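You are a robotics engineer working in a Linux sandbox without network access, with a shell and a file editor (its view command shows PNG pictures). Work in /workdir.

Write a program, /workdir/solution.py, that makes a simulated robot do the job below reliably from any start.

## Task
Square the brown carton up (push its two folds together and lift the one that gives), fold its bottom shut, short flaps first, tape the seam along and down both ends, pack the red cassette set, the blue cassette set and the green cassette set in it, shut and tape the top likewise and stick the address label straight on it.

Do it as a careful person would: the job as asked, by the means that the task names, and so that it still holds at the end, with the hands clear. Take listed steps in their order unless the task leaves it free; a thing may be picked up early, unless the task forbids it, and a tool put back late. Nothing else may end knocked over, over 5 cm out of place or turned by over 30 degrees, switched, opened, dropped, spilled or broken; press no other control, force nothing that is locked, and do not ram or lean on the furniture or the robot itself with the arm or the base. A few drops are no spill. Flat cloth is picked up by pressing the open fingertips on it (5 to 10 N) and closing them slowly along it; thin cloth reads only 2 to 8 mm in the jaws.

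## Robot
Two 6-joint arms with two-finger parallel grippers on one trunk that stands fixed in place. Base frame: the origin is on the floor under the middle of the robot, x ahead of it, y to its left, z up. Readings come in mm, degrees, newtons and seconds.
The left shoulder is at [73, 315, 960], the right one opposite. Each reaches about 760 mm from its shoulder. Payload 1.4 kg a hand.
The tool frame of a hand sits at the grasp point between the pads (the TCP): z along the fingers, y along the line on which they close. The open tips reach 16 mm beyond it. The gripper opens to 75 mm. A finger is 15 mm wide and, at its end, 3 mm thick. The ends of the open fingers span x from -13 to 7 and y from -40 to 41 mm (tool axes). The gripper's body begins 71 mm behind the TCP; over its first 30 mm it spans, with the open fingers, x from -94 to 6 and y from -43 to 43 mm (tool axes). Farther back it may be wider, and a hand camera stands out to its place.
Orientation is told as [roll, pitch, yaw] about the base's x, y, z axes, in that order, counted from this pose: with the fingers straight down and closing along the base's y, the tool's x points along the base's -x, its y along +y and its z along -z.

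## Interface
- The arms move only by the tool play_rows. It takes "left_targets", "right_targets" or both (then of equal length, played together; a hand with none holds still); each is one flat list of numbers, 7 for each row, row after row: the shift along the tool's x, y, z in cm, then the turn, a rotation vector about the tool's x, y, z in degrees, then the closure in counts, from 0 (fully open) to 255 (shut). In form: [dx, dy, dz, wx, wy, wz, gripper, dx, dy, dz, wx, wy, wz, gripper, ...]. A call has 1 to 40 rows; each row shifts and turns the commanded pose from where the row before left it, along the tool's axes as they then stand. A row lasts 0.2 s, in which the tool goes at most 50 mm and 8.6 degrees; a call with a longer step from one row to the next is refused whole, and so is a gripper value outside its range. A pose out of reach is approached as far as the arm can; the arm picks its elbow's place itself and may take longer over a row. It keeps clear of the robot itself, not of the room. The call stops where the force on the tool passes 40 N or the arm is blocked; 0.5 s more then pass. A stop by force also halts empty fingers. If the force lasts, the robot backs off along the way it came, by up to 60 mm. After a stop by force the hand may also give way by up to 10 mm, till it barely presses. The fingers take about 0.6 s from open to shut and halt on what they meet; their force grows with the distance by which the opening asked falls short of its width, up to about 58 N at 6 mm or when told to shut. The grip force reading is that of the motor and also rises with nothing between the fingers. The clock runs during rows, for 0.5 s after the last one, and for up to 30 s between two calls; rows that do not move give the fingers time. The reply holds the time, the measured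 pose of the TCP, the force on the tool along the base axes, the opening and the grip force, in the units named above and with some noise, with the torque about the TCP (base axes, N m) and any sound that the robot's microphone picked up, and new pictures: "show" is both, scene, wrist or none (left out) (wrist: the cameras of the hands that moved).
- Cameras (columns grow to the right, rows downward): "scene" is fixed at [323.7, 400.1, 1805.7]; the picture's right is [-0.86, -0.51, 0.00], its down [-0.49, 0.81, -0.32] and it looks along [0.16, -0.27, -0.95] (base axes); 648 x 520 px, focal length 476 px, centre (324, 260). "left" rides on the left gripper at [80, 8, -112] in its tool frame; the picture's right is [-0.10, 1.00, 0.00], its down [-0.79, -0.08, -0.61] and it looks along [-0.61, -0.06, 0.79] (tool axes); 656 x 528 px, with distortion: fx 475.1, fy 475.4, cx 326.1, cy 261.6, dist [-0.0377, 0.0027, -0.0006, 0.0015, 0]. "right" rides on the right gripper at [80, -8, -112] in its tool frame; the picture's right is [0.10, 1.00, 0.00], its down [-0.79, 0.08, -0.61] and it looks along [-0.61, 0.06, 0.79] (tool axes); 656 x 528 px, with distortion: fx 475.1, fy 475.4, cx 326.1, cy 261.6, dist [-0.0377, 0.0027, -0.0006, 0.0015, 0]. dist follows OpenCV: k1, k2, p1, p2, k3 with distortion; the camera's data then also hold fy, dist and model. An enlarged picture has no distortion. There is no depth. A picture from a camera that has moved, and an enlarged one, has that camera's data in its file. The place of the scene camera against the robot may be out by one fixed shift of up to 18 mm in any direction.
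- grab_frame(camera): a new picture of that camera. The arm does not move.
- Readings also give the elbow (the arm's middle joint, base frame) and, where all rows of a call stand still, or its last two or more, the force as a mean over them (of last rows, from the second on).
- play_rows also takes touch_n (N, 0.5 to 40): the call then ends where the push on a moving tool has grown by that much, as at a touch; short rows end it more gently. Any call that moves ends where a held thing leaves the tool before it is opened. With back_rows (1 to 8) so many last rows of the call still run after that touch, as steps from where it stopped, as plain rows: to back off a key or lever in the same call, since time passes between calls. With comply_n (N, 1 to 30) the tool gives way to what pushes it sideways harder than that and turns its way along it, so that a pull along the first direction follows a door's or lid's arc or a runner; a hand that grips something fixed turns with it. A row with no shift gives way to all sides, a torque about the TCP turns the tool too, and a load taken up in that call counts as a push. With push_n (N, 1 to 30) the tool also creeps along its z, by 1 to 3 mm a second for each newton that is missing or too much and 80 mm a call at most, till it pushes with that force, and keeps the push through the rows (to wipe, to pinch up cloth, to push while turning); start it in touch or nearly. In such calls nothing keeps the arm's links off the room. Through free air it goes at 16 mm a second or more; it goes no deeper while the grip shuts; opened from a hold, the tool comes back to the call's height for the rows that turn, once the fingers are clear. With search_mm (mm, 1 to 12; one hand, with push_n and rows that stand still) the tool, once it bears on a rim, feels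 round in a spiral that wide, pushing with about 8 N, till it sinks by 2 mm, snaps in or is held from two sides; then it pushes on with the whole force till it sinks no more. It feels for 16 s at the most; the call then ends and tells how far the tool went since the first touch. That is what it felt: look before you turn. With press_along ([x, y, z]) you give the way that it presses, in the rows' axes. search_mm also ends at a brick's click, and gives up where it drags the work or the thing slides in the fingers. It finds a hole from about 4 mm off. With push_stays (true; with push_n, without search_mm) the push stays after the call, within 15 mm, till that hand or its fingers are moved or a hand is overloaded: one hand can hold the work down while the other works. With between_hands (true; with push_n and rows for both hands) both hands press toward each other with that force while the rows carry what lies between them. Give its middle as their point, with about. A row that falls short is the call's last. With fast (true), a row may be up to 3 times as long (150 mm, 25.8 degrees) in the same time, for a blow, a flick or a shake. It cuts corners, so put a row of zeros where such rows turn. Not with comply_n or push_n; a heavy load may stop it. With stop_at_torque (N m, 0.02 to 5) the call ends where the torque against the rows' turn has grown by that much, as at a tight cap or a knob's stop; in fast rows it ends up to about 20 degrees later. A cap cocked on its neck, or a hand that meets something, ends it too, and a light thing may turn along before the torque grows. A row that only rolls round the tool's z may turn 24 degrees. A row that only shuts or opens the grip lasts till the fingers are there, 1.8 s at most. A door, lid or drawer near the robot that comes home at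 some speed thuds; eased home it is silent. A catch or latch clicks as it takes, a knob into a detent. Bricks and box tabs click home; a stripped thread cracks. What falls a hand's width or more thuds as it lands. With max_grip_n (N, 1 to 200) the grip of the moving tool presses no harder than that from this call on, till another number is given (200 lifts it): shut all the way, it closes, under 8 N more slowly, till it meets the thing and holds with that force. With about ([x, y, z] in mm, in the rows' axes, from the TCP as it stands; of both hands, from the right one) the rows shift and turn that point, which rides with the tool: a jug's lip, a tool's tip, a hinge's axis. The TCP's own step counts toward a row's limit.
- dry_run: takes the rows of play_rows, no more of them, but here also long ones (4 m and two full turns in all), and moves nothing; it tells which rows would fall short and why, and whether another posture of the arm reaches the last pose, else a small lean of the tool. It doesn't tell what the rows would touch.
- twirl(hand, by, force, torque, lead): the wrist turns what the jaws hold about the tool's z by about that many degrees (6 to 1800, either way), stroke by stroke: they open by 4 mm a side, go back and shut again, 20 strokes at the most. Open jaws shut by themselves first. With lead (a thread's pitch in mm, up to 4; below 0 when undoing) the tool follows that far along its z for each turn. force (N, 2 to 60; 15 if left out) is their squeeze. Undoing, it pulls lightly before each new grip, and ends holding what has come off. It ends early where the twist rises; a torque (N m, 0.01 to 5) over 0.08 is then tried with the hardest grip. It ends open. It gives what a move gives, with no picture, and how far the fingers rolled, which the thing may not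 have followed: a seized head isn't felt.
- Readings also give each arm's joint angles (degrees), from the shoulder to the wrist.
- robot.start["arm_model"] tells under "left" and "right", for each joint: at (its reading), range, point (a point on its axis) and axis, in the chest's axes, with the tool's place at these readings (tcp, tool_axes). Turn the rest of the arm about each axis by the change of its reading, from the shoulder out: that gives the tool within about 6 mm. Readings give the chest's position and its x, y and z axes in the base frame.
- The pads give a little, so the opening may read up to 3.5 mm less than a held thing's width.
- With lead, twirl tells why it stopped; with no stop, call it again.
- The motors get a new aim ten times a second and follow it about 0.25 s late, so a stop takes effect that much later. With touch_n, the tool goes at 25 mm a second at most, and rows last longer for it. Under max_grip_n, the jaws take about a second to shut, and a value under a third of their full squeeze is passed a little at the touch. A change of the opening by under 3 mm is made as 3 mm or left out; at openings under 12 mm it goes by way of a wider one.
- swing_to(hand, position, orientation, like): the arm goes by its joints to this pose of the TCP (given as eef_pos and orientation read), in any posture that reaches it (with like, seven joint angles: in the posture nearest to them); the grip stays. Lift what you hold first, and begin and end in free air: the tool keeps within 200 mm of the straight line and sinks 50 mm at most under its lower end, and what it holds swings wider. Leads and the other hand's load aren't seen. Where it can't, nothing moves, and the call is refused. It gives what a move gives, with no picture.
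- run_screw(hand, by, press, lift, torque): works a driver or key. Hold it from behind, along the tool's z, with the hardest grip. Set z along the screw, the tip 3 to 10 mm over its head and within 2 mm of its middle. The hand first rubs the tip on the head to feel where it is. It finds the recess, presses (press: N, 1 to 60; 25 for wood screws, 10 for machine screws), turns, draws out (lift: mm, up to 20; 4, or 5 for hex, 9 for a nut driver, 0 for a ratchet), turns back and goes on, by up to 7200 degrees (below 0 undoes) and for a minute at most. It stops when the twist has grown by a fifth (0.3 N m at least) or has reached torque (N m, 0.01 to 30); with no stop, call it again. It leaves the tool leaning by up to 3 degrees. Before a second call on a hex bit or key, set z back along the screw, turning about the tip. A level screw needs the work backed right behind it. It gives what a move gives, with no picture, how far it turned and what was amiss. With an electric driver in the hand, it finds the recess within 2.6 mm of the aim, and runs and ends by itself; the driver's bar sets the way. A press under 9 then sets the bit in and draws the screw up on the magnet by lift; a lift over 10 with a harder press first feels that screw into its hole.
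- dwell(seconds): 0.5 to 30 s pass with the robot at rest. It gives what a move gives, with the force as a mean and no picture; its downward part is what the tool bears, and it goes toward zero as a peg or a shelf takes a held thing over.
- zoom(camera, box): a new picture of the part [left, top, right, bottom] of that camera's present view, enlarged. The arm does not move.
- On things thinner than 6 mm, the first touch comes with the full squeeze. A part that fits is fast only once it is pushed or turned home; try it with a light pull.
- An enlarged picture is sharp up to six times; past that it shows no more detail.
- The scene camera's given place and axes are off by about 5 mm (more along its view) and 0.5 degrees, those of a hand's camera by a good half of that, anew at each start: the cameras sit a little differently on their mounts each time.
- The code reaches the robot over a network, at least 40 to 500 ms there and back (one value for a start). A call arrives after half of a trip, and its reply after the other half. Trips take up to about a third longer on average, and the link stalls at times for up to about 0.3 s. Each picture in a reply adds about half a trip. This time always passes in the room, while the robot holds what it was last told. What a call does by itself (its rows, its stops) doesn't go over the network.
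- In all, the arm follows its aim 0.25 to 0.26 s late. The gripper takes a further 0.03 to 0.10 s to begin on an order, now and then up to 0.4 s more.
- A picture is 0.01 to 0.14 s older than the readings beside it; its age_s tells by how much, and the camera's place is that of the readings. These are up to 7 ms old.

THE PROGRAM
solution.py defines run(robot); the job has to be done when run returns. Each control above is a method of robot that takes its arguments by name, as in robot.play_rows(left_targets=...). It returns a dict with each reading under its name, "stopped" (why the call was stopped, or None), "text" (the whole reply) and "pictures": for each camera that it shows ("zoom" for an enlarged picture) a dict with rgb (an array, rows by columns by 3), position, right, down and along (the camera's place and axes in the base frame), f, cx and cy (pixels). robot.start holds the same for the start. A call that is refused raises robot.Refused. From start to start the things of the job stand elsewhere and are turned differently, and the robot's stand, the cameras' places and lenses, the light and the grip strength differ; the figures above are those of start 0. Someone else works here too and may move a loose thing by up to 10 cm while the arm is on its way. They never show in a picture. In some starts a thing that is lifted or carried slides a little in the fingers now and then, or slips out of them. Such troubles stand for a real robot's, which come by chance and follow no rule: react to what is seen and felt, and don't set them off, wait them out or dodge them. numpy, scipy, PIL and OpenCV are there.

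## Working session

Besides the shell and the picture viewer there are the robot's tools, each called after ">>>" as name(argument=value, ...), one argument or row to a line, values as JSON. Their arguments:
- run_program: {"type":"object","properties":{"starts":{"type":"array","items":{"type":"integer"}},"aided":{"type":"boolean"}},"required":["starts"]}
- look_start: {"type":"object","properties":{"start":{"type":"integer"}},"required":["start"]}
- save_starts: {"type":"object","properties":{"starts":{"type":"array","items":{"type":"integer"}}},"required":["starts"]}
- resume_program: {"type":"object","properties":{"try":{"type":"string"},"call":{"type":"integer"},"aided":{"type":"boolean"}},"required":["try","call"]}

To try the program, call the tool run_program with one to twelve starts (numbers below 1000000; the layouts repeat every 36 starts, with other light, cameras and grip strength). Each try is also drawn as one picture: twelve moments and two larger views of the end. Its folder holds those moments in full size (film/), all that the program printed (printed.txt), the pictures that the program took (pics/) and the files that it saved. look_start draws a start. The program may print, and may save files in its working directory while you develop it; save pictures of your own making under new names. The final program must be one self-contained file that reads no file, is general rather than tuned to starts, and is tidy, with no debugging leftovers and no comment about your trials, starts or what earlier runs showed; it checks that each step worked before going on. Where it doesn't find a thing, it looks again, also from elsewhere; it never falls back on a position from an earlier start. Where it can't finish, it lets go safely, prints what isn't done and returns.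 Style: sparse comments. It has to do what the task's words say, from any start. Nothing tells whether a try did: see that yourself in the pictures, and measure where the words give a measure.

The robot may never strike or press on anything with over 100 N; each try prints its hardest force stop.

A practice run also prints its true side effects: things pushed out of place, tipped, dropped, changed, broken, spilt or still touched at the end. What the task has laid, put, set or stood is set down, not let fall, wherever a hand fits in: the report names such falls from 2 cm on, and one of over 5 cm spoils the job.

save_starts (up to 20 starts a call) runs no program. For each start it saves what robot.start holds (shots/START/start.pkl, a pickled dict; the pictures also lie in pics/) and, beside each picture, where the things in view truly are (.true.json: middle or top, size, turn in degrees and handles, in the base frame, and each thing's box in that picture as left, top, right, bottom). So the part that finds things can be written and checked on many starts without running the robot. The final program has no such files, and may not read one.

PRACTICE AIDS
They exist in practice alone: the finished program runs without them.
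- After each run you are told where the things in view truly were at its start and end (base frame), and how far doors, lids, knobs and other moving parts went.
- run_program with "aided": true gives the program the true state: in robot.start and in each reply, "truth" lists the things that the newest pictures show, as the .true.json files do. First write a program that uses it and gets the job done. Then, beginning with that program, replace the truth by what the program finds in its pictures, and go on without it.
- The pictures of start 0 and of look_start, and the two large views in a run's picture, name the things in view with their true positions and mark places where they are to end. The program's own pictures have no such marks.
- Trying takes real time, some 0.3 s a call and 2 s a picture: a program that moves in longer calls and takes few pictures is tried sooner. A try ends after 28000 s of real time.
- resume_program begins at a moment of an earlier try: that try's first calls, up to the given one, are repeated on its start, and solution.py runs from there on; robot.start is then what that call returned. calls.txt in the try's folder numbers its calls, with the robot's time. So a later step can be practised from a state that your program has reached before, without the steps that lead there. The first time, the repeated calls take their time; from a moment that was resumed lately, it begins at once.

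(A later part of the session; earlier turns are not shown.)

```bash
cd /workdir && cat src/kin.py src/space.py
```

```text
import itertools
import re

import cv2
import numpy as np
from scipy import linalg, ndimage, sparse
from scipy.optimize import least_squares
from scipy.spatial.transform import Rotation as Rot

X, Y, Z = np.eye(3)
SIDES = ('left', 'right')
OTHER = {'left': 'right', 'right': 'left'}
SIGN = {'left': -1.0, 'right': 1.0}
DOWN = np.diag([-1.0, 1.0, -1.0])
AHEAD = np.array([[0, 0, 1.0], [0, 1, 0], [-1, 0, 0]])
LIMITS = np.array([[-148, 173], [-88, 118], [2, 175], [-88, 88], [2, 178], [-118, 118]], float)
UPPER, FORE, FORE_ANGLE = 264.0, np.hypot(245, 60), np.arctan2(60, 245)
TIP = np.array([0, 0, 16.0])
TABLE = 740.0
STIFFNESS = np.array([360, 400, 400, 14, 13.5, 14])
FLEX = np.array([0, 0.12, 0, 0.42, 0.7, 0.5])
HAND_WEIGHT = 9.0 * Z, np.array([-30, 0, -100.0])
READ_FOOT = {side: np.array([60, -300 * SIGN[side], 960]) for side in SIDES}
FOOT_AXES = Rot.from_euler('y', -0.55, degrees=True).as_matrix()
# The survey corrects these: where each arm's foot truly is, and the error of each joint's reading.
FOOT = dict(READ_FOOT)
ZERO = {side: np.zeros(6) for side in SIDES}


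def vec(*v):
    return np.array(v, float)


def norm(v):
    return np.linalg.norm(v, axis=-1)


def unit(v):
    return np.asarray(v, float) / norm(v)[..., None]


def sin(deg):
    return np.sin(np.radians(deg))


def cos(deg):
    return np.cos(np.radians(deg))


def heading(deg):
    return vec(cos(deg), sin(deg), 0)


def bearing(v):
    return np.degrees(np.arctan2(v[1], v[0]))


def wrap(deg, period=360.0):
    return (deg + period / 2) % period - period / 2


def rot(axis, deg):
    """Rotation matrix, or a stack of them for an array of angles."""
    k = np.cross(np.eye(3), unit(axis))
    deg = np.asarray(deg, float)[..., None, None]
    return np.eye(3) + sin(deg) * k + (1 - cos(deg)) * (k @ k)


def rotvec(R):
    return np.degrees(Rot.from_matrix(R).as_rotvec())


def from_rotvec(w):
    return Rot.from_rotvec(np.radians(w)).as_matrix()


def from_rpy(rpy):
    return Rot.from_euler('xyz', rpy, degrees=True).as_matrix() @ DOWN


def frame(z, y):
    """Tool axes with the fingers along z, closing as nearly as can be along y."""
    z = unit(z)
    y = unit(y - z * (z @ y))
    return np.column_stack([np.cross(y, z), y, z])


def forward(side, q):
    """TCP, tool axes and the (origin, axes) of upper arm, forearm and wrist, for one or many postures."""
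    s, q = SIGN[side], np.moveaxis(np.asarray(q, float), -1, 0)
    R0 = FOOT_AXES @ rot(Z, s * q[0])
    shoulder = FOOT[side] + R0 @ vec(20, 0, 0)
    R1 = R0 @ rot(Y, q[1])
    elbow = shoulder + R1 @ vec(0, 0, UPPER)
    R2 = R1 @ rot(Y, q[2] - 90)
    wrist = elbow + R2 @ vec(245, 0, 60)
    R3 = R2 @ rot(Y, q[3])
    R5 = R3 @ rot(Z, -s * (q[4] - 90)) @ rot(X, s * q[5])
    tcp = wrist + R3 @ vec(74, 0, 0) + R5 @ vec(166.3, 0, -44)
    return tcp, R5 @ AHEAD, ((shoulder, R1), (elbow, R2), (wrist, R3))


def inverse(side, p, R):
    """Joint angles for one or many poses, and the degrees left to the nearest limit."""
    s = SIGN[side]
    x, y, z = np.moveaxis((p - R @ vec(44, 0, 166.3) - FOOT[side]) @ FOOT_AXES, -1, 0)
    azimuth = np.degrees(np.arctan2(y, x))
    M = rot(Z, -azimuth) @ FOOT_AXES.T @ R @ AHEAD.T
    pitch = wrap(np.degrees(np.arctan2(-M[..., 2, 0], M[..., 0, 0])) - 60) + 60
    yaw = np.degrees(np.arcsin(np.clip(M[..., 1, 0], -1, 1)))
    M = rot(Z, -yaw) @ rot(Y, -pitch) @ M
    roll = np.degrees(np.arctan2(M[..., 2, 1], M[..., 1, 1]))
    r, h = np.hypot(x, y) - 20 - 74 * cos(pitch), z + 74 * sin(pitch)
    d = np.hypot(r, h)
    bend = np.arccos(np.clip((d * d - UPPER ** 2 - FORE ** 2) / (2 * UPPER * FORE), -1, 1))
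    lean = np.degrees(np.arctan2(r, h) - np.arctan2(FORE * np.sin(bend), UPPER + FORE * np.cos(bend)))
    elbow = np.degrees(bend + FORE_ANGLE)
    q = np.stack([s * azimuth, lean, elbow, pitch - lean - elbow + 90, 90 - s * yaw, s * roll], -1)
    room = np.minimum(q - ZERO[side] - LIMITS[:, 0], LIMITS[:, 1] + ZERO[side] - q).min(-1)
    return q, np.minimum(room, (UPPER + FORE - d) / 2)


def read_joints(side, p, R):
    """The joints' readings that go with a pose as the robot tells it."""
    return inverse(side, FOOT[side] + FOOT_AXES @ (p - READ_FOOT[side]), FOOT_AXES @ R)[0]


def read_pose(side, q):
    """The pose that the robot tells for these readings of its joints."""
    p, R, _ = forward(side, q)
    return READ_FOOT[side] + (p - FOOT[side]) @ FOOT_AXES, FOOT_AXES.T @ R


def jacobian(side, q):
    """Shift in mm and turn in degrees of the tool for each degree of each joint."""
    p, R, _ = forward(side, np.vstack([q, q + 0.01 * np.eye(6)]))
    return np.hstack([p[1:] - p[0], rotvec(R[1:] @ R[0].T)]).T / 0.01


def torques(side, q, force, at):
    """The joints' torques with which the tool's point at pushes with force."""
    return jacobian(side, q).T @ np.concatenate([np.degrees(force), np.cross(forward(side, q)[1] @ at, force)]) / 1000


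def yielding(side, q, force, at):
    """By how many degrees the soft joints give way under that push."""
    return np.degrees(torques(side, q, force, at) / STIFFNESS)


def droop(side, q, weight=None):
    """What weight bends the joints by beyond their readings."""
    return -FLEX * sum(torques(side, q, *w) for w in (HAND_WEIGHT, weight) if w is not None)


def braced(side, p, R, force, at=TIP):
    """The pose to ask for so that the soft joints hold the tool at (p, R) while its point at pushes with force."""
    q = inverse(side, p, R)[0]
    return forward(side, q + yielding(side, q, force, at))[:2]
# Balls (x, y, z, radius) that cover the arm's links, the hand and one finger.
LINK_BALLS = (
    np.array([(0, 0, z, 42) for z in (70, 135, 200, 264)], float),
    np.array([(x, 0, 60, r) for x, r in ((40, 40), (90, 34), (140, 32), (190, 34), (245, 44))], float),
    np.array([(40, 0, 0, 34), (74, 0, 38, 34), (74, 0, 62, 32)], float))
HAND_BALLS = np.array([(x, y, -78, 14) for x in (-83, -57, -31, -5) for y in (-31, 0, 31)]
                      + [(-85, 0, -102, 14), (-44, 0, -112, 30), (-44, 0, -140, 30), (-44, 0, -168, 34)]
                      + [(x, 0, -126, 9) for x in (5, 25, 45, 65)] + [(88, 0, -123, 21)], float)
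FINGER_BALLS = np.array([(1, 1, 12, 4), (2, 2, -3, 4), (-16, 2, -3, 4), (0, 5, -25, 6), (-16, 5, -25, 6),
                         (-34, 5, -25, 6), (-3, 10, -50, 10), (-27, 10, -50, 10), (-52, 10, -50, 10),
                         (-84, 10, -61, 10)], float)
FINGER_HULL = np.array([(6, 1.5, 14, 1), (-5, 1.5, 14, 1)] + [(x, y, -70, 1) for x in (6, -94) for y in (0, 22)], float)


class Block:
    """A box with its middle, its axes and its full size."""

    def __init__(self, middle, axes, size):
        self.middle, self.size = np.array(middle, float), np.array(size, float)
        self.axes = rot(Z, axes) if np.isscalar(axes) else axes

    def distance(self, points):
        d = np.abs((points - self.middle) @ self.axes) - self.size / 2
        return norm(np.maximum(d, 0)) + np.minimum(d.max(-1), 0)


def place_balls(balls, p, R):
    centres = p[..., None, :] + balls[:, :3] @ np.swapaxes(R, -1, -2)
    return np.concatenate([centres, np.broadcast_to(balls[:, 3:], centres.shape[:-1] + (1,))], -1)


def arm_balls(side, q, width, load=None, tips=True):
    """Balls round the arm in postures q; without tips the finger ends are left out."""
    p, R, links = forward(side, q)
    finger = FINGER_BALLS[0 if tips else 3:] + vec(0, width / 2, 0, 0)
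    hand = [HAND_BALLS, finger, finger * vec(1, -1, 1, 1)] + ([] if load is None else [load])
    parts = [place_balls(b, *link) for b, link in zip(LINK_BALLS, links)]
    return np.concatenate(parts + [place_balls(np.concatenate(hand), p, R)], -2)


def arm_solids(side, q, width, load=None):
    """Groups of balls whose hulls cover the arm, for what it hides from a camera."""
    p, R, links = forward(side, q)
    finger = FINGER_HULL + vec(0, width / 2, 0, 0)
    hand = [HAND_BALLS[:13], HAND_BALLS[13:16], HAND_BALLS[16:], finger, finger * vec(1, -1, 1, 1)] + ([] if load is None else [load])
    return [place_balls(b, *link) for b, link in zip(LINK_BALLS, links)] + [place_balls(b, p, R) for b in hand]


def outline(block, spacing=20.0):
    """Points round a block at its middle height, as balls without size."""
    corners = block.size[:2] / 2 * np.array([(1, 1), (-1, 1), (-1, -1), (1, -1), (1, 1)])
    rim = np.concatenate([np.linspace(p, q, int(norm(q - p) / spacing) + 1, False) for p, q in zip(corners, corners[1:])])
    return np.pad(block.middle + rim @ block.axes[:, :2].T, ((0, 0), (0, 1)))


def gap(balls, blocks):
    """The least distance between the balls and the blocks."""
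    least = np.full(balls.shape[:-2], 1e3)
    for block in blocks:
        least = np.minimum(least, (block.distance(balls[..., :3]) - balls[..., 3]).min(-1))
    return least


def gap_between(a, b):
    """The least distance between two arms; the robot wants more room round the links than round the hands."""
    ra, rb = (c[..., 3] + 9 * (np.arange(c.shape[-2]) < 12) for c in (a, b))
    return (norm(a[..., :, None, :3] - b[..., None, :, :3]) - ra[..., :, None] - rb[..., None, :]).min((-1, -2))


TABLE_TOP = Block((600, 0, TABLE - 50), 0, (1200, 2400, 100))
ROBOT_BODY = [Block((0, 0, 870), 0, (330, 900, 50)), Block((0, 0, 1200), 0, (70, 70, 700)),
              Block((0, 0, 1620), 0, (260, 420, 220))]


def hand(azimuth, tilt, roll=0.0):
    """Tool axes: fingers lean from straight down toward azimuth, then the hand rolls about them."""
    return rot(Z, azimuth) @ rot(Y, -np.asarray(tilt, float)) @ DOWN @ rot(Z, roll)


def hands(azimuths, tilts, rolls):
    return hand(*np.array(list(itertools.product(azimuths, tilts, rolls)), float).T)


def easel(foot, yaw, width=425.0):
    """The leaning leaflet and its stand; foot is the middle of its lower edge, which runs along yaw."""
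    back = np.cross(heading(yaw), Z)
    back *= np.sign(back[0])
    axes = frame(Z * cos(30) + back * sin(30), back)
    return Block(vec(*foot[:2], TABLE) + axes @ vec(0, 60, 140), axes, (width, 125, 325))
```

```bash
cd /workdir && cat src/tape.py src/label.py
```

```text
ROLLER = vec(141, -51.5, 0)
GUN_BALLS = np.array([(0, 0, z, 13) for z in (-16, 0, 16)] + [(x, 31.5, 0, 15) for x in (-175, -225, -255, -282)]
                     + [(-106 + 28 * cos(t), 60 + 28 * sin(t), 0, 30) for t in range(0, 360, 45)]
                     + [(-25, 20, 0, 28), (-50, 30, 0, 28), (-145, 70, -20, 12)])
# The tool's pose in the gun's frame, which has its origin in the roller, x toward the nose and y toward the roll.
GUN_GRIP = vec(-178, 31.5, 0), frame(vec(sin(18), 0, -cos(18)), -Y)
GUN_WEIGHT, GUN_MIDDLE = 4.5, vec(-120, 38, -3)
# The roller's way: along the carton, over its top, the handle's tilt, and the push along the carton and up.
DOWN_FAR = [(135, 35, 80, 0, 0), (130, -50, 80, 0, 0)]
UP_FAR = [(116, -50, 80, -5, 0), (116, -36, 80, -5, 1.3), (116, -20, 80, -5, 1.3), (116, -4, 80, -5, 1.3)]
OVER_FAR = [(120, -2, 80, 0, 0), (118, 19, 78, 0, 0), (98, 19, 75, 0, 0), (98, 12, 75, 0, -6), (72, 12, 72, -1.5, -6)]
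ALONG = [(x, 12, tilt, -1.5, -6) for x, tilt in ((50, 62), (20, 55), (-10, 50), (-40, 45), (-70, 38), (-97, 35))]
OVER_NEAR = [(-104, 16, 35, 0, 0), (-128, 15, 35, 0, 0), (-128, -17, 32, 0, 0)]
DOWN_NEAR = [(-116, -17, 32, 5, 0), (-116, -32, 32, 5, -1.3), (-116, -46, 32, 5, -1.3)]
CUT = [(-122, -46, 32, 0, 0), (-124, -46, 50, 0, 0), (-140, -25, 50, 0, 0), (-140, 90, 55, 0, 0)]


def gun_pose(box, along, height, tilt):
    """The gun upright over the seam with its handle raised by tilt."""
    length = box.axes[:, 0]
    return box.at(along, 0, DEPTH / 2 + 1.5 + height), np.column_stack([length, Z, np.cross(length, Z)]) @ rot(Z, -tilt)


def gun_load():
    return np.column_stack([(GUN_BALLS[:, :3] - GUN_GRIP[0]) @ GUN_GRIP[1], GUN_BALLS[:, 3]])


def gun_way(box, way):
    return map(np.array, zip(*(holding(gun_pose(box, *k[:3]), GUN_GRIP) for k in way)))


def taping_plan(a, box, blocks):
    ps, Rs = gun_way(box, DOWN_FAR + OVER_FAR[3:] + ALONG[1::2] + OVER_NEAR[2:] + DOWN_NEAR[2:] + CUT[1:])
    return a.score('right', ps[None], Rs[None], 22, blocks, [box.body(False)], False, gun_load())


def gun_on_table(b):
    return vec(*b.gun[:2], TABLE + 29) + rot(Z, b.gun[2]) @ ROLLER, rot(Z, b.gun[2])


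def gun_again(b, views):
    """Where the gun lies now, first sought where it lay."""
    others = b.solids('gun')
    pose = best_fit(lambda k: gun_parts(*k)[:1], [b.gun], (4, 4, 2), views, 'red', [*others, gun_parts(*b.gun)[1]], 4, least=0.6)
    return find_gun(views, others) if pose is None else pose


def gun_reach(b, blocks):
    """The hand's pose at the lying gun. Far out the fingers lean, and the gun rolls into line with them as it rises.

    Also returns how far the handle has to rise for that, and a score."""
    (p, R), leans = holding(gun_on_table(b), GUN_GRIP), np.arange(0, 45, 4)
    ps, Rs = p + np.outer(sin(leans), Z * 6), rot(heading(b.gun[2]), leans) @ R
    around = b.blocks('gun', 'carton', *ORDER) + blocks
    score = np.minimum(b.a.score('right', ps[:, None] + np.outer((0, 75), Z), repeated(Rs, 2), 52, around, other=False), 8) - leans / 8
    best = np.argmax(score)
    return ps[best], Rs[best], 38 * sin(leans[best]), score[best]


def gun_hindrance(b, box):
    return gun_reach(b, [])[3] - gun_reach(b, [box.body()])[3]


def take_gun(b):
    """Lifts the gun by its handle."""
    a = b.a
    for _ in range(5):
        old, (p, R, *_) = b.gun, gun_reach(b, carton_parts(b.box))
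        a.closure['right'] = counts(52)
        a.reach('right', p + Z * 75, R, parts(b))
        pose = gun_again(b, [b.e.hand('right'), b.e.scene(p, 450)])
        note('gun', old, pose)
        b.set_gun(b.search('tape gun', lambda views: gun_again(b, views), p, ['right']) if pose is None else pose)
        if pose is None or norm(b.gun - old) > 12:
            continue
        p, R, rise, score = gun_reach(b, carton_parts(b.box))
        note('gun reach', rise, score)
        a.move('right', p + Z * 45, R)
        a.move('right', p, speed=12)
        a.settle('right', p, np.zeros(3), 1.5)
        if 17 < a.grip('right', 0, max_grip_n=12) < 27 + rise:
            a.play({'right': [(p + Z * rise * share, R) for share in (0.3, 0.6, 1, 1)]}, max_grip_n=200)
            a.hold('right', gun_load(), GUN_WEIGHT, (GUN_MIDDLE - GUN_GRIP[0]) @ GUN_GRIP[1])
            del b.things['gun'], b.things['gun handle']
            if b.gun_left is not None and norm((b.gun - b.gun_left)[:2]) > 25:
                b.gun_home = b.gun
            b.gun_left = None
            a.play({'right': glide(a.aim['right'], (p + Z * 35, R), 8) + glide((p + Z * 35, R), (p + Z * 70, R), 15)})
            note('gun lifted', a.opening('right'))
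            return
        a.grip('right', 52)
        a.move('right', p + Z * 75, R)
    raise Trouble('the tape gun could not be gripped')


def put_gun_back(b):
    """Lays the gun where it belongs; if that is far out, a little nearer."""
    b.gun = b.gun_home
    b.gun = b.gun_home + unit((FOOT['right'] - b.gun) * (1, 1, 0)) * min(gun_reach(b, [])[2], 14)
    a, (p, R, rise, _) = b.a, gun_reach(b, carton_parts(b.box))
    a.reach('right', p + Z * 60, R, parts(b))
    a.move('right', p + Z * (rise + 8), speed=12)
    a.shift('right', -Z * 6, speed=3)
    a.hold('right', None)
    a.play({'right': [(p + Z * (rise - 1), R)] * 2 + [(p + Z * rise * share, R, counts(52 - 30 * share)) for share in np.linspace(0.9, 0, 8)]})
    a.shift('right', Z * 80)
    b.set_gun(b.gun)
    b.gun_left = b.gun


class Roller:
    """Leads the gun's roller over the carton; slip is where it truly is less where it reads, in the carton's axes."""

    def __init__(self, b):
        self.b, self.slip, self.at = b, np.zeros(3), -GUN_GRIP[0] @ GUN_GRIP[1]

    def pose(self, along, height, tilt, push, lift):
        box = self.b.box
        p, R = holding(gun_pose(box, along, height, tilt), GUN_GRIP)
        return braced('right', p - box.axes @ self.slip, R, box.axes[:, 0] * push + Z * lift, self.at)

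    def miss(self, along, height, *_):
        """What the roller lacks of that place, in the carton's axes."""
        box = self.b.box
        return (gun_pose(box, along, height, 0)[0] - self.b.a.point('right', self.at)) @ box.axes - self.slip

    def follow(self, way):
        """Returns how many lengths of tape were heard to come off the roll."""
        a, stops = self.b.a, [self.b.a.aim['right']] + [self.pose(*k) for k in way]
        if a.play({'right': through(stops, 8, 4, self.at)}):
            raise Blocked('the tape gun is held up')
        gspy(self.b, GUN_GRIP, way[-1]); note('      slip', self.slip, 'miss', self.miss(*way[-1]), a.heard)
        return a.heard.count('rip')

    def press(self, place, axis):
        """Presses on a face, which shows where the roller is along that axis."""
        rips = self.follow([place])
        self.slip[axis] += np.clip(self.miss(*place)[axis], -14, 14)
        return rips + self.follow([place])

    def line_up(self):
        """Lines the roller up with the seam, by the camera of the hand that holds the flaps."""
        b, sides = self.b, np.arange(-60, 60.1, 0.5)
        view, box = b.e.hand('left'), b.box
        turns, spans = np.arange(-8, 8.1, 0.5), np.arange(-20, 96, 2.0)
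        lines = box.at(0, 0, DEPTH / 2 + 1.5) + (rot(Z, turns) @ box.axes[:, 0])[:, None] * spans[:, None]
        strips = lines[:, None] + np.outer(sides, box.axes[:, 1])[:, None]
        light, free = (vec(*(view.sample(image, strip) for strip in strips)) for image in (view.tones()[..., 1], view.free))
        dips = ((ndimage.median_filter(light, (1, 31, 1)) - light) * ndimage.minimum_filter1d(free, 15, 1)).mean(-1)
        turn, side = np.unravel_index(np.argmax(ndimage.uniform_filter1d(dips, 5)), dips.shape)
        note('seam', turns[turn], sides[side], dips.max())
        if dips.max() > 0.12:
            b.set_box(box.but(middle=box.at(0, sides[side], 0), axes=rot(Z, turns[turn]) @ box.axes))
        box, roller = b.box, b.a.point('right', self.at)
        lines = (roller - box.axes[:, 0] * 12 + np.outer(np.arange(-4, 16), Z))[:, None] + np.outer(sides, box.axes[:, 1])
        tape = view.sample(view.mask('tape'), lines).mean(0)
        match = np.convolve(tape, np.r_[[-1] * 16, [1] * 100, [-1] * 16] / 100, 'same')
        note('roller', sides[np.argmax(match)], match.max())
        if match.max() > 0.4:
            self.slip[1] = sides[np.argmax(match)]

    def tape_wall(self, clear, way):
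        """Rolls over a wall; if no tape comes, again a little to either side."""
        for side in (0, 7, -14):
            self.slip[1] += side
            self.follow(clear)
            if self.press(way[0], 0) + self.follow(way[1:]):
                return True
            self.follow([(clear[-1][0], *way[-1][1:3], 0, 0)])
            clear = clear[-1:]
        self.slip[1] += 7
        return False


def hold_shut(b):
    """Presses both long flaps down with the open left hand; returns whether they lie flat."""
    a, box = b.a, b.box
    length, across = box.axes.T[:2]
    side = 0.5 * FLAP * (sin(box.folds[3]) - sin(box.folds[2]))
    heights, widths = vec(135, 105, 90, 75, 64, 56, 51, 50), vec(75, 75, 75, 70, 62, 54, 48, 48)
    tips = np.array([box.at(-20, side * share, h) for share, h in zip(np.clip((heights - 60) / 45, 0, 1), heights)])
    leans = np.array([frame(length * sin(t) - Z * cos(t), across) for t in (40, 45, 35)])
    scores, ps, Rs = tip_plan(a, 'left', tips, leans, b.blocks('carton'), [box.body(False)], 75, other=True)
    score, _, axes = best_path((np.minimum(scores, (8, 7, 3)), ps, Rs))
    note('hold', score, axes[0].T @ box.axes)
    path = tip_path('left', tips, np.outer((0, 0, 3, 7, 10, 11, 12, 12), -Z), axes)
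    a.closure['left'] = 0
    a.travel('left', *path[0], parts(b))
    if b.box_moved(['left']):
        return False
    a.play({'left': [(*pose, counts(width)) for pose, width in zip(path, widths) for _ in range(2)]})
    spy(b, 'held')
    note('tips', (a.point('left') - box.middle) @ box.axes)
    b.set_box(box.but(folds=(90, 90, 90, 90)))
    return a.point('left')[2] < box.middle[2] + DEPTH / 2 + 12


def pressing_plan(a, box, blocks):
    """The shut left hand bears on the top beside the seam, clear of the gun's way."""
    way = OVER_FAR[-1:] + ALONG[::2] + ALONG[-1:] + DOWN_NEAR[-1:] + CUT[1::2]
    right = arm_balls('right', inverse('right', *gun_way(box, way))[0], 22, gun_load())
    leans = hands(bearing(-box.axes[:, 1]) + vec(0, 15, 30, 45, 60), (25, 40, 55), range(-180, 1, 45))
    options = []
    for along in (-20, 20):
        score, ps, Rs = tip_plan(a, 'left', np.array([box.at(along, 57, h) for h in (95, 50)]), leans, blocks, [box.body(False)])
        apart = gap_between(arm_balls('left', inverse('left', ps[:, 1:], Rs[:, 1:])[0], 0), right).min(-1)
        options.append(best_path((np.minimum(np.minimum(score, apart / 2 - 2), 9) - 2 * Rs[:, 0, 2, 2] - 1, ps, Rs)))
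    return max(options, key=lambda option: option[0])


def press_top(b):
    a = b.a
    score, ps, Rs = pressing_plan(a, b.box, b.blocks('carton'))
    note('press', score, (ps[1] - b.box.middle) @ b.box.axes, Rs[0].T @ b.box.axes)
    a.closure['left'] = 255
    a.travel('left', ps[0], Rs[0], b.blocks())
    a.move('left', ps[1] + Z * 8, speed=12)
    a.move('left', *braced('left', ps[1], Rs[1], -Z * 13), speed=4)


def lay_strip(b):
    """Lays one strip up the far wall, along the seam and down the near wall; returns whether all of it was heard."""
    a, roller = b.a, Roller(b)
    a.reach('right', *roller.pose(*DOWN_FAR[0]), parts(b))
    a.level('right')
    if not hold_shut(b):
        return False
    roller.line_up()
    if not roller.tape_wall(DOWN_FAR, UP_FAR):
        roller.follow(DOWN_FAR[::-1])
        return False
    roller.follow(OVER_FAR[:3])
    rips = roller.press(OVER_FAR[3], 2) + roller.follow(OVER_FAR[4:])
    lift_off(a, 'left', b.box)
    press_top(b)
    spy(b, 'pressed')
    rips += roller.follow(ALONG[:-1])
    roller.slip[2] += np.clip(roller.miss(*ALONG[-2])[2], -10, 10)
    for edge in ALONG[-1][0] + roller.miss(*ALONG[-2])[0] - vec(0, 5, 10):
        rips += roller.follow([(edge, *ALONG[-1][1:])])
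        if roller.miss(*ALONG[-1])[2] > 6:
            break
    roller.slip[0] -= 9
    whole = roller.tape_wall(OVER_NEAR, DOWN_NEAR)
    roller.follow(CUT)
    return whole and rips >= 6


def lift_off(a, side, box):
    """Takes a hand that presses on the carton's top off it."""
    p, R = a.pose(side)
    if p[2] < box.middle[2] + DEPTH / 2 + 45:
        a.move(side, p + Z * 10, R, speed=5)
        a.shift(side, Z * 15 - R[:, 2] * 55)


def tape_contrast(view, points, across):
    """How far the picture at the points differs from that beside the strip; nan if they are hidden."""
    rows = points[:, None] + np.outer((-52, -44, -36, -12, -7, 9, 36, 44, 52), across)
    step = vec(-0.5, 1, -0.5) @ view.sample(view.tones(), rows).reshape(-1, 3, 3, 3).mean((0, 2))
    return norm(step) if view.sample(view.free, rows).min() > 0.9 else np.nan


def strip_lies(b):
    """Whether no bare card is seen along the seam or where the strip should end."""
    box = b.box
    length, across = box.axes.T[:2]
    end = box.at(-LENGTH / 2 - 3.5, 0, DEPTH / 2) - np.outer((12, 20, 28), Z)
    hand_view, scene = b.e.look('left', end[1], b.blocks(), bearing(length), 40, 330), b.e.scene(box.middle)
    tops = [box.at(along, 0, DEPTH / 2 + 1.5) + np.outer((-12, 0, 12), length) for along in (-70, 0, 70)]
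    seen = [np.fmax(*(tape_contrast(view, points, across) for view in (hand_view, scene))) for points in tops]
    if unit(end[1] - hand_view.p) @ length > 0.5:
        seen.append(tape_contrast(hand_view, end, across))
    note('contrast', np.multiply(seen, 100))
    return FAKE or not np.any(np.less(seen, 0.05))


def tape(b):
    """Tapes the upper end's seam and puts the gun back."""
    a, blocks = b.a, b.blocks('carton', 'gun')
    for _ in range(4):
        whole = False
        if min(taping_plan(a, b.box, blocks)[0], pressing_plan(a, b.box, blocks)[0], 10 - gun_hindrance(b, b.box)) < 3:
            bring_box(b, b.spot)
        try:
            take_gun(b)
            try:
                whole = lay_strip(b)
            except Blocked:
                a.shift('right', Z * 110)
            note('strip', whole)
            lift_off(a, 'left', b.box)
            a.park('left', b.blocks())
            put_gun_back(b)
        except Slipped:
            a.hold('right', None)
            a.shift('right', Z * 60)
            lift_off(a, 'left', b.box)
            b.set_gun(b.search('tape gun', lambda views: gun_again(b, views), gun_on_table(b)[0]))
        if whole:
            b.see_box((8, 5, 1, 10))
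            if strip_lies(b):
                return
        b.see_box((8, 5, 1, 10), [b.box.but(folds=(85, 85, 45, 45))])
    raise Trouble('the seam does not get taped')
# The near finger's pad against the label's overhanging edge: how far ahead of and above that edge's place, and the opening.
LIFT = ((4, 1, 75), (5.5, 8, 75), (8.5, 15, 75), (13, 20, 75), (15, 22, 60), (17, 23, 45), (18, 24, 30), (19, 25, 15), (20, 26, 0))
PEEL = np.array([(2, 15), (8, 30), (25, 55), (50, 80), (50, 110)])
SHEET = np.column_stack([Z, X, Y])


def shut_box(x, y, yaw):
    return Carton((x, y, TABLE + 50), yaw, folds=[90] * 4, under=[90] * 4)


def label_grip(label, bend, skew, flip, spare):
    """The near finger comes down spare short of the label's overhanging end and turns it up; the far one then closes on it.

    Returns the hand's path, and where the peeled label's middle and axes will be in its frame."""
    u, v = heading(label[2]), heading(label[2] + 90)
    R = rot(u, -bend) @ frame(v * cos(skew) - u * sin(skew), Z * flip)
    axes, shallow = R.T @ rot(u, -bend - 2) @ rot(Z, label[2]), max(0, 22 - 75 * cos(bend))
    edge = vec(*label[:2], TABLE + 75) - v * LABEL[1] / 2 - R[:, 2] * shallow
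    path = [(edge + v * ahead + Z * up + R[:, 1] * flip * width / 2, R, counts(width)) for ahead, up, width in ((-spare, 0, 75), *LIFT)]
    return path, (axes[:, 1] * (LABEL[1] / 2 + shallow - 9), axes)


def peeling(label, pose):
    return [(pose[0] + heading(label[2] + 90) * ahead + Z * up, pose[1]) for ahead, up in PEEL]


def peeling_score(b, grip):
    path = label_grip(b.label, *grip)[0]
    (p, R, _), around = path[0], b.blocks('feeder', 'carton')
    stages = (75, [p + Z * 45, p, path[1][0]]), (15, [pose[0] for pose in path[-2:] + peeling(b.label, path[-1])[1::2]])
    return min(b.a.score('right', np.array([ps]), repeated(R[None], len(ps)), width, around, [b.things['feeder']], False)[0] for width, ps in stages)


def laying_plan(a, box, held, blocks):
    """The label's free end meets the top first; the hand then sinks round it and draws back from under it.

    Returns the score, the hand's poses and the place where the label comes to lie."""
    (middle, axes), options = held, []
    free = (middle - TIP) @ axes[:, 1] + LABEL[1] / 2
    root = middle + axes[:, 1] * (LABEL[1] / 2 - free)
    for turn, side, tilt in itertools.product((-90, 90), (-24, 24), (40, 45, 50)):
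        lying_axes, place = box.axes @ rot(Z, turn), box.at(0, side, DEPTH / 2 + 1.5)
        arc = [(free * cos(t) - 0.08 * (tilt - t), free * sin(t)) for t in np.linspace(tilt, 5, 9)]
        way = [np.add(arc[0], (0, 28)), *arc, np.add(arc[-1], (30, 6)), np.add(arc[-1], (60, 36))]
        R = lying_axes @ rot(X, -tilt) @ axes.T
        ps = np.array([place + lying_axes[:, 1] * (LABEL[1] / 2 - back) + Z * up - R @ root for back, up in way])
        score = a.score('right', ps[None], repeated(R[None], len(ps)), 10, blocks, [box.body(False)], False)[0]
        options.append((min(score, 8) - (tilt - 40) / 5, [(p, R) for p in ps], (place, lying_axes)))
    return max(options, key=lambda option: option[0])


def label_again(b, views):
    others = b.solids('feeder')
    pose = best_fit(lambda k: [label_sheet(*k)], [b.label], (4, 4, 2), views, 'paper', others, 4, least=0.7)
    return find_label(views, b.table, others) if pose is None else pose


def best_label_grip(b, box):
    """A grip that peels the label and can lay it on the carton, and its score."""
    grips = sorted(itertools.product((66, 72, 77, 81, 85), (0, -15, 15, -30, 30), (1, -1), (10, 3)), key=lambda g: g[0] + abs(g[1]) / 3 - 3 * g[3])
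    layable = lambda grip: laying_plan(b.a, box, label_grip(b.label, *grip)[1], b.blocks('carton'))[0]
    grip, score = first_good(grips, (lambda grip: peeling_score(b, grip), layable), 6)
    note('label grip', grip, score)
    return grip, score


def peel_label(b):
    """Peels the label off its feeder; returns where it should be in the hand's frame."""
    a, sure = b.a, False
    for _ in range(6):
        old, grip = b.label, best_label_grip(b, b.box)[0]
        p, R, a.closure['right'] = label_grip(old, *grip)[0][0]
        a.reach('right', p + Z * 45, R, b.blocks())
        a.level('right')
        pose = label_again(b, [b.e.hand('right'), b.e.scene(p, 380)])
        note('label', old, pose, [(t['centre'], t['yaw']) for t in thing('address label')])
        if pose is None and not sure:
            b.set_label(b.search('label', lambda views: label_again(b, views), p, ['right']))
            sure = True
            continue
        b.set_label(old if pose is None else pose)
        sure = False
        if norm(b.label - old) > 10:
            continue
        path, held = label_grip(b.label, *grip)
        a.move('right', *path[0][:2], speed=8)
        a.settle('right', path[0][0], np.zeros(3))
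        path = [(p + a.aim['right'][0] - path[0][0], R, closure) for p, R, closure in path]
        lspy(b, 'open')
        a.play({'right': [pose for pose in path[1:5] for _ in range(3)]})
        lspy(b, 'raised')
        a.play({'right': [pose for pose in path[5:] for _ in range(3)] + path[-1:] * 4}, max_grip_n=25)
        lspy(b, 'pinched')
        a.play({'right': through([a.aim['right'], *peeling(b.label, a.aim['right'])], 6)})
        lspy(b, 'peeled')
        a.shift('right', Y * 90 + Z * 20)
        if FAKE or best_fit(lambda k: [label_sheet(*k)], [b.label], (3, 3, 2), [b.e.scene(path[0][0], 380)], 'paper', (), 4, least=0.7) is None:
            return held
    raise Trouble('the label does not come off its feeder')


def label_in_hand(b, held, views):
    """Where the views show the label in the hand's frame, or None."""
    p, R = b.a.pose('right')
    moved = lambda k: (held[0] + held[1] @ k[:3], held[1] @ from_rotvec(k[3:]))
    shape = lambda k: [Block(p + R @ moved(k)[0], R @ moved(k)[1] @ SHEET, (0.2, *LABEL))]
    k = best_fit(shape, [np.zeros(6)], (4, 5, 3, 4, 2, 3), views, 'paper', (), 4, least=0.6)
    note('in hand', k, SUPPORT[0], None if k is None else shape(k)[0].middle, [(t['centre'], t['yaw'], t['tilt']) for t in thing('address label')])
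    return None if k is None else moved(k)


def lay_label(b):
    """Sticks the held label on the carton's top."""
    a, held = b.a, b.label_held
    for attempt in range(4):
        score, poses, place = laying_plan(a, b.box, held, b.blocks('carton'))
        note('lay', score, poses[0][0], poses[0][1][:, 2])
        corners = held[0] + np.array(list(itertools.product((-30, 30), (0, 48), (0,)))) @ held[1].T
        a.hold('right', np.column_stack([corners, np.full(4, 12)]))
        a.reach('right', *poses[0], b.blocks())
        a.level('right')
        old, views = b.box, b.views(place[0] + Z * 30, ['left'], ((25, 55, 330), (0, 70, 380))[attempt % 2], 340)
        a.hold('right', None)
        found = b.find_box(views, [old], (5, 3, 0.3, 0.1))
        b.set_box(b.see_box((5, 3, 0.3, 0.1)) if found is None else found[0])
        if norm(b.box.middle - old.middle) > 12 or b.box.axes[:, 0] @ old.axes[:, 0] < cos(6):
            continue
        seen = label_in_hand(b, held, views)
        if seen is not None or attempt:
            held = seen or held
            break
    a.park('left', b.blocks())
    score, poses, place = laying_plan(a, b.box, held, b.blocks('carton'))
    a.move('right', *poses[0])
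    a.level('right')
    lspy(b, 'hover')
    b.label_held, b.label_laid = None, place
    a.play({'right': through(poses[:-2], 4)})
    lspy(b, 'down')
    a.grip('right', 10)
    a.play({'right': glide(*poses[-3:-1], 3) + glide(*poses[-2:], 8)})
    lspy(b, 'laid')


def press_label(b, place):
    """Dabs the label down with the shut right hand."""
    a, (middle, axes) = b.a, place
    spots = [middle + axes @ vec(x * (-1) ** i, y, 0) for i, y in enumerate((48, 24, 0, -24, -48)) for x in (-27, 0, 27)]
    leans, tips = hands(range(-30, 61, 30), (10, 25, 35), (0, -45, 45)), np.array([spots[0] + Z * 25, *spots, spots[-1] + Z * 50])
    scores, _, Rs = tip_plan(a, 'right', tips, leans, b.blocks('carton'), [b.box.body(False)], other=True)
    R = Rs[np.argmax(np.minimum(scores, 9) - Rs[:, 0, 2, 2]), 0]
    a.closure['right'] = 255
    a.reach('right', tips[0] - R @ TIP, R, b.blocks())
    path = []
    for spot in spots:
        over, on = (spot + Z * 9 - R @ TIP, R), braced('right', spot - Z * 2 - R @ TIP, R, -Z * 7)
        path += [over, over, *glide(over, on, 5), on, on, over, over]
    a.play({'right': path})
    a.shift('right', Z * 50)


def label_askew(b, place):
    """By how many degrees the label lies askew on the carton; None if it is not to be seen there."""
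    views = b.views(place[0], ['left'], (0, 70, 380), 340)
    found = b.find_box(views, [b.box], (3, 2, 0.3, 0.1))
    box = b.box if found is None else found[0]
    guess = *place[0][:2], bearing(place[1][:, 0])
    pose = best_fit(lambda k: [label_sheet(*k, place[0][2] - TABLE)], [guess], (8, 8, 5), views, 'paper', (), 4, least=0.7)
    note('label lies', pose, guess, SUPPORT[0], box.middle, bearing(box.axes[:, 0]), [(t['centre'], t['yaw'], t['tilt']) for t in thing('address label')])
    return None if pose is None else abs(wrap(pose[2] - bearing(box.axes[:, 0]), 90))


def present_box(b):
    """Moves the carton if the label cannot be laid on it where it stands."""
    a, blocks = b.a, b.blocks('carton')
    if best_label_grip(b, b.box)[1] < 2:
        held = label_grip(b.label, *best_label_grip(b, shut_box(*b.turning))[0])[1]
        layable = lambda box: laying_plan(a, box, held, blocks)[0]
        spots = (shut_box(*place) for place in np.linspace(place_of(b.box), b.turning + (20, -20, 20), 7))
        bring_box(b, first_good(spots, (layable, lambda box: carrying_plan(a, box, place_of(box), 0, blocks)[0]), 7)[0], lambda box: layable(box) > 5)


def stick_label(b):
    a = b.a
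    if b.label_laid is None:
        if b.label_held is None:
            present_box(b)
            a.park('left', b.blocks())
            b.label_held = peel_label(b)
        lay_label(b)
    press_label(b, b.label_laid)
    a.park('right', b.blocks())
    askew = label_askew(b, b.label_laid)
    if askew is None or askew > 8:
        raise Trouble('the label does not lie straight on the carton')
```

```bash
cd /workdir && cat src/dbg.py mk3.sh; wc -l runs/085_start138/log.txt; grep -n 'shut_top\|STEP\|step' runs/085_start138/log.txt | head -30
```

```text
np.set_printoptions(precision=1,suppress=True,linewidth=200)
import pickle,copy,time,traceback
_log=open('log.txt','w')
def fmt(x):
    if isinstance(x,(float,np.floating)): return '%.1f'%x
    if isinstance(x,np.ndarray): return np.array2string(x,precision=2 if np.abs(x).max(initial=0)<1.01 else 1,suppress_small=True).replace('\n','')
    if isinstance(x,(list,tuple)): return '('+' '.join(map(fmt,x))+')'
    if isinstance(x,dict): return ' '.join(f'{k}={fmt(v)}' for k,v in x.items())
    return str(x)
def note(*a): print(*map(fmt,a),file=_log,flush=True)
FAKE=False; SUPPORT=[0]; _B=[None]; _T=[None]
class Tap:
    def __init__(s,r,n=0): s.r,s.n,s.truth,s.last=r,n,[],None; _T[0]=s
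    def __getattr__(s,n):
        f=getattr(s.r,n)
        if n in('start','Refused'): return f
        def g(**k):
            s.n+=1; r=f(**k)
            if r.get('pictures'): s.truth=r.get('truth',[])
            h=[l for l in r.get('text','').split('\n') if l.startswith('heard')]
            if h: note('   call',s.n,*h)
            return r
        return g
def ang(T):
    d={t['name'].replace('brown carton ',''):t['now'] for t in T if 'now' in t}
    w=[v if k[0] in 'lr' else 180-v for k,v in d.items() if 'wall' in k]
    f=' '.join(k[0].upper()+k.split()[1][0]+':%d'%round(v) for k,v in sorted(d.items(),key=lambda kv:kv[0].split()[1]+kv[0]) if 'flap' in k and abs(v)>=1)
    c={t['name'][13:]:t for t in T if t['name'].startswith('brown carton')}
    mid=[np.add(c[p]['centre'],c[q]['centre'])/2 for p,q in(('','back wall'),('left wall','right wall')) if p in c and q in c]
    return 'W',w[0] if w else None,f,mid[:1] or [t['centre'] for k,t in c.items() if k==''],[(t['yaw'],t['tilt']) for k,t in c.items() if k=='']
def spy(b,tag=''):
    a=b.a
    if FAKE: return
    if tag=='seen': note('  seen',b.box.middle,bearing(b.box.axes[:,0]),b.box.shear,b.box.folds,'|',*ang(_T[0].truth)); return
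    if SPY: a.robot.zoom(camera='scene',box=_box(b,b.box.middle,520))
    note('  #%d'%_T[0].n,tag,*(ang(_T[0].truth) if SPY else ()),*[(s[0],a.lag(s).round().astype(int).tolist(),a.force(s).round().astype(int).tolist(),a.opening(s)) for s in SIDES])
def gspy(b,grip,tag=''):
    if FAKE: return
    a=b.a; p,R=a.pose('right'); G=R@grip[1].T; p=p-G@grip[0]; box=b.box; loc=lambda p,m,A:((p-m)@A-vec(0,0,49.5)).round().astype(int).tolist(); out=[]
    if SPY:
        a.robot.zoom(camera='scene',box=_box(b,(box.middle+p)/2,600)); t=thing('red tape gun'); W=ang(_T[0].truth)
        if t and W[3] and W[4]:
            d=t[0]['tilt']-np.degrees(np.arccos(G[2,2])); GT=rot(np.cross(Z,G[:,2]),d)@G; yaw=bearing(box.axes[:,0]); yaw+=wrap(W[4][0][0]-yaw,180)
            out=['true',loc(np.array(t[0]['centre'])+GT@ROLLER,W[3][0],rot(Z,yaw)),'dtilt',d,W[2],W[3][0],W[4][0][0]]
    note('  #%d'%_T[0].n,tag,'roller',loc(p,box.middle,box.axes),*out,'F',(a.force('right')@box.axes).round(),(a.force('left')@box.axes).round(),a.opening('right'))
def _box(b,middle,size):
    w=b.e.whole; full=vec(*w.rgb.shape[1::-1]); half=full/2*np.clip(size*w.K[0,0]/norm(middle-w.p)/full[1],1/6,.99); c=np.clip(w.project(middle),half,full-half)
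    return [int(v) for v in(*(c-half),*(c+half))]
def thing(name): return [t for t in _T[0].truth if t['name']==name]
_view0=Eyes.view
def _view(self,source,picture):
    v=_view0(self,source,picture); v.truth=_T[0].truth; v.t=self.a.reply['time']; v.n=_T[0].n; v.cal=dict(FOOT),dict(ZERO),copy.deepcopy(self.error),dict(self.white)
    if not FAKE:
        with open('views.pkl','ab') as f: pickle.dump({k:(cv2.imencode('.jpg',x,[1,97])[1] if k=='rgb' else x) for k,x in vars(v).items() if k not in('masks','free')},f)
    return v
Eyes.view=_view
def enc(x):
    if isinstance(x,(Block,Carton,View)): return ('@',type(x).__name__,{k:v for k,v in vars(x).items() if k not in('masks','free','truth','cal')})
    if isinstance(x,dict): return {k:enc(v) for k,v in x.items()}
    return x
def dec(x):
    if isinstance(x,tuple) and len(x)==3 and isinstance(x[0],str) and x[0]=='@':
        o=object.__new__(globals()[x[1]]); vars(o).update(x[2]); return o
    if isinstance(x,dict): return {k:dec(v) for k,v in x.items()}
    return x
def save(b,name):
    if FAKE: return
    st=dict(b={k:v for k,v in vars(b).items() if k not in('a','e','surveyed')},a={k:v for k,v in vars(b.a).items() if k not in('robot','reply')},
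            e={k:v for k,v in vars(b.e).items() if k not in('a','robot')},FOOT=dict(FOOT),ZERO=dict(ZERO),reply={k:v for k,v in b.a.reply.items() if k!='pictures'},call=_T[0].n)
    pickle.dump(enc(st),open(f'ck_{name}.pkl','wb')); note('== checkpoint',name,'call',_T[0].n,'t',b.a.reply['time'],'cpu',time.process_time())
def resumed(robot,path):
    st=dec(pickle.load(open(path,'rb'))); FOOT.update(st['FOOT']); ZERO.update(st['ZERO'])
    if FAKE: robot.put(st['reply'])
    b=object.__new__(Bench); b.a=object.__new__(Arms); b.e=object.__new__(Eyes)
    b.label_held=b.label_laid=None; vars(b).update(st['b']); b.gun_left=b.gun; b.gun_home=b.gun if b.gun_home is None else b.gun_home; vars(b.a).update(st['a']); vars(b.e).update(st['e'])
    b.a.robot=b.e.robot=Tap(robot,st['call']); b.a.reply=st['reply']; b.e.a=b.a; b.e.place(b.e.whole)
    return b
def run(robot):
    b=_B[0]=resumed(robot,FROM) if FROM else Bench(Tap(robot))
    try:
        for i,(name,step) in enumerate(STEPS):
            if FIRST_STEP<=i<=LAST_STEP:
                note('>>',i,name)
                if FAKE: step(b); continue
                trouble=attempt(b,step)
                for last in (False,False,True):
                    if trouble is None: break
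                    if last or isinstance(trouble,Slipped): b.label_held=None
                    attempt(b,let_go)
                    if last: note('GAVE UP',trouble); return
                    trouble=attempt(b,look_again,step)
                save(b,i)
        if 'extra' in globals(): extra(b); save(b,'x')
        note('DONE')
    except Exception:
        note(traceback.format_exc()[-900:])
        if FAKE: raise
def lspy(b,tag=''):
    if FAKE: return
    a=b.a
    if SPY: a.robot.zoom(camera='scene',box=_box(b,a.point('right'),330))
    note('  #%d'%_T[0].n,tag,'tip',a.point('right'),[(t['centre'],t['yaw'],t['tilt']) for t in thing('address label')] if SPY else '',a.lag('right'),a.opening('right'))
#!/bin/bash
# mk3.sh LAST_STEP [RUN CKPT [extra part]] : dev build; prints the call to resume from
cd /workdir; P="kin space cam calib box see find motion eyes bench carry flat erect shut tape turn pack label main dbg"
for p in $P; do touch src/$p.py; done
if [ -n "$2" ] && [ "$2" != - ]; then f=$(ls -d /workdir/runs/$2*| head -1)/ck_$3.pkl; n=${FIRST:-$(( ${3//[!0-9]/} + 1 ))}; python3 -c "import pickle;print('resume','$f',pickle.load(open('$f','rb'))['call'])"; echo "FROM,FIRST_STEP,LAST_STEP,SPY='$f',$n,$1,${SPY:-1}" > src/cfg.py
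else echo "FROM,FIRST_STEP,LAST_STEP,SPY=None,0,$1,${SPY:-1}" > src/cfg.py; fi
./mk.sh $P cfg $4
337 runs/085_start138/log.txt
187:TROUBLE Blocked('a hand is held up at its work') shut_top shut fold_long work
232:TROUBLE Blocked('a hand is held up at its work') shut_top shut fold_long work
327:TROUBLE Blocked('the left arm is held up on its way') shut_top shut bring_box hop carry_box travel_both travel
```

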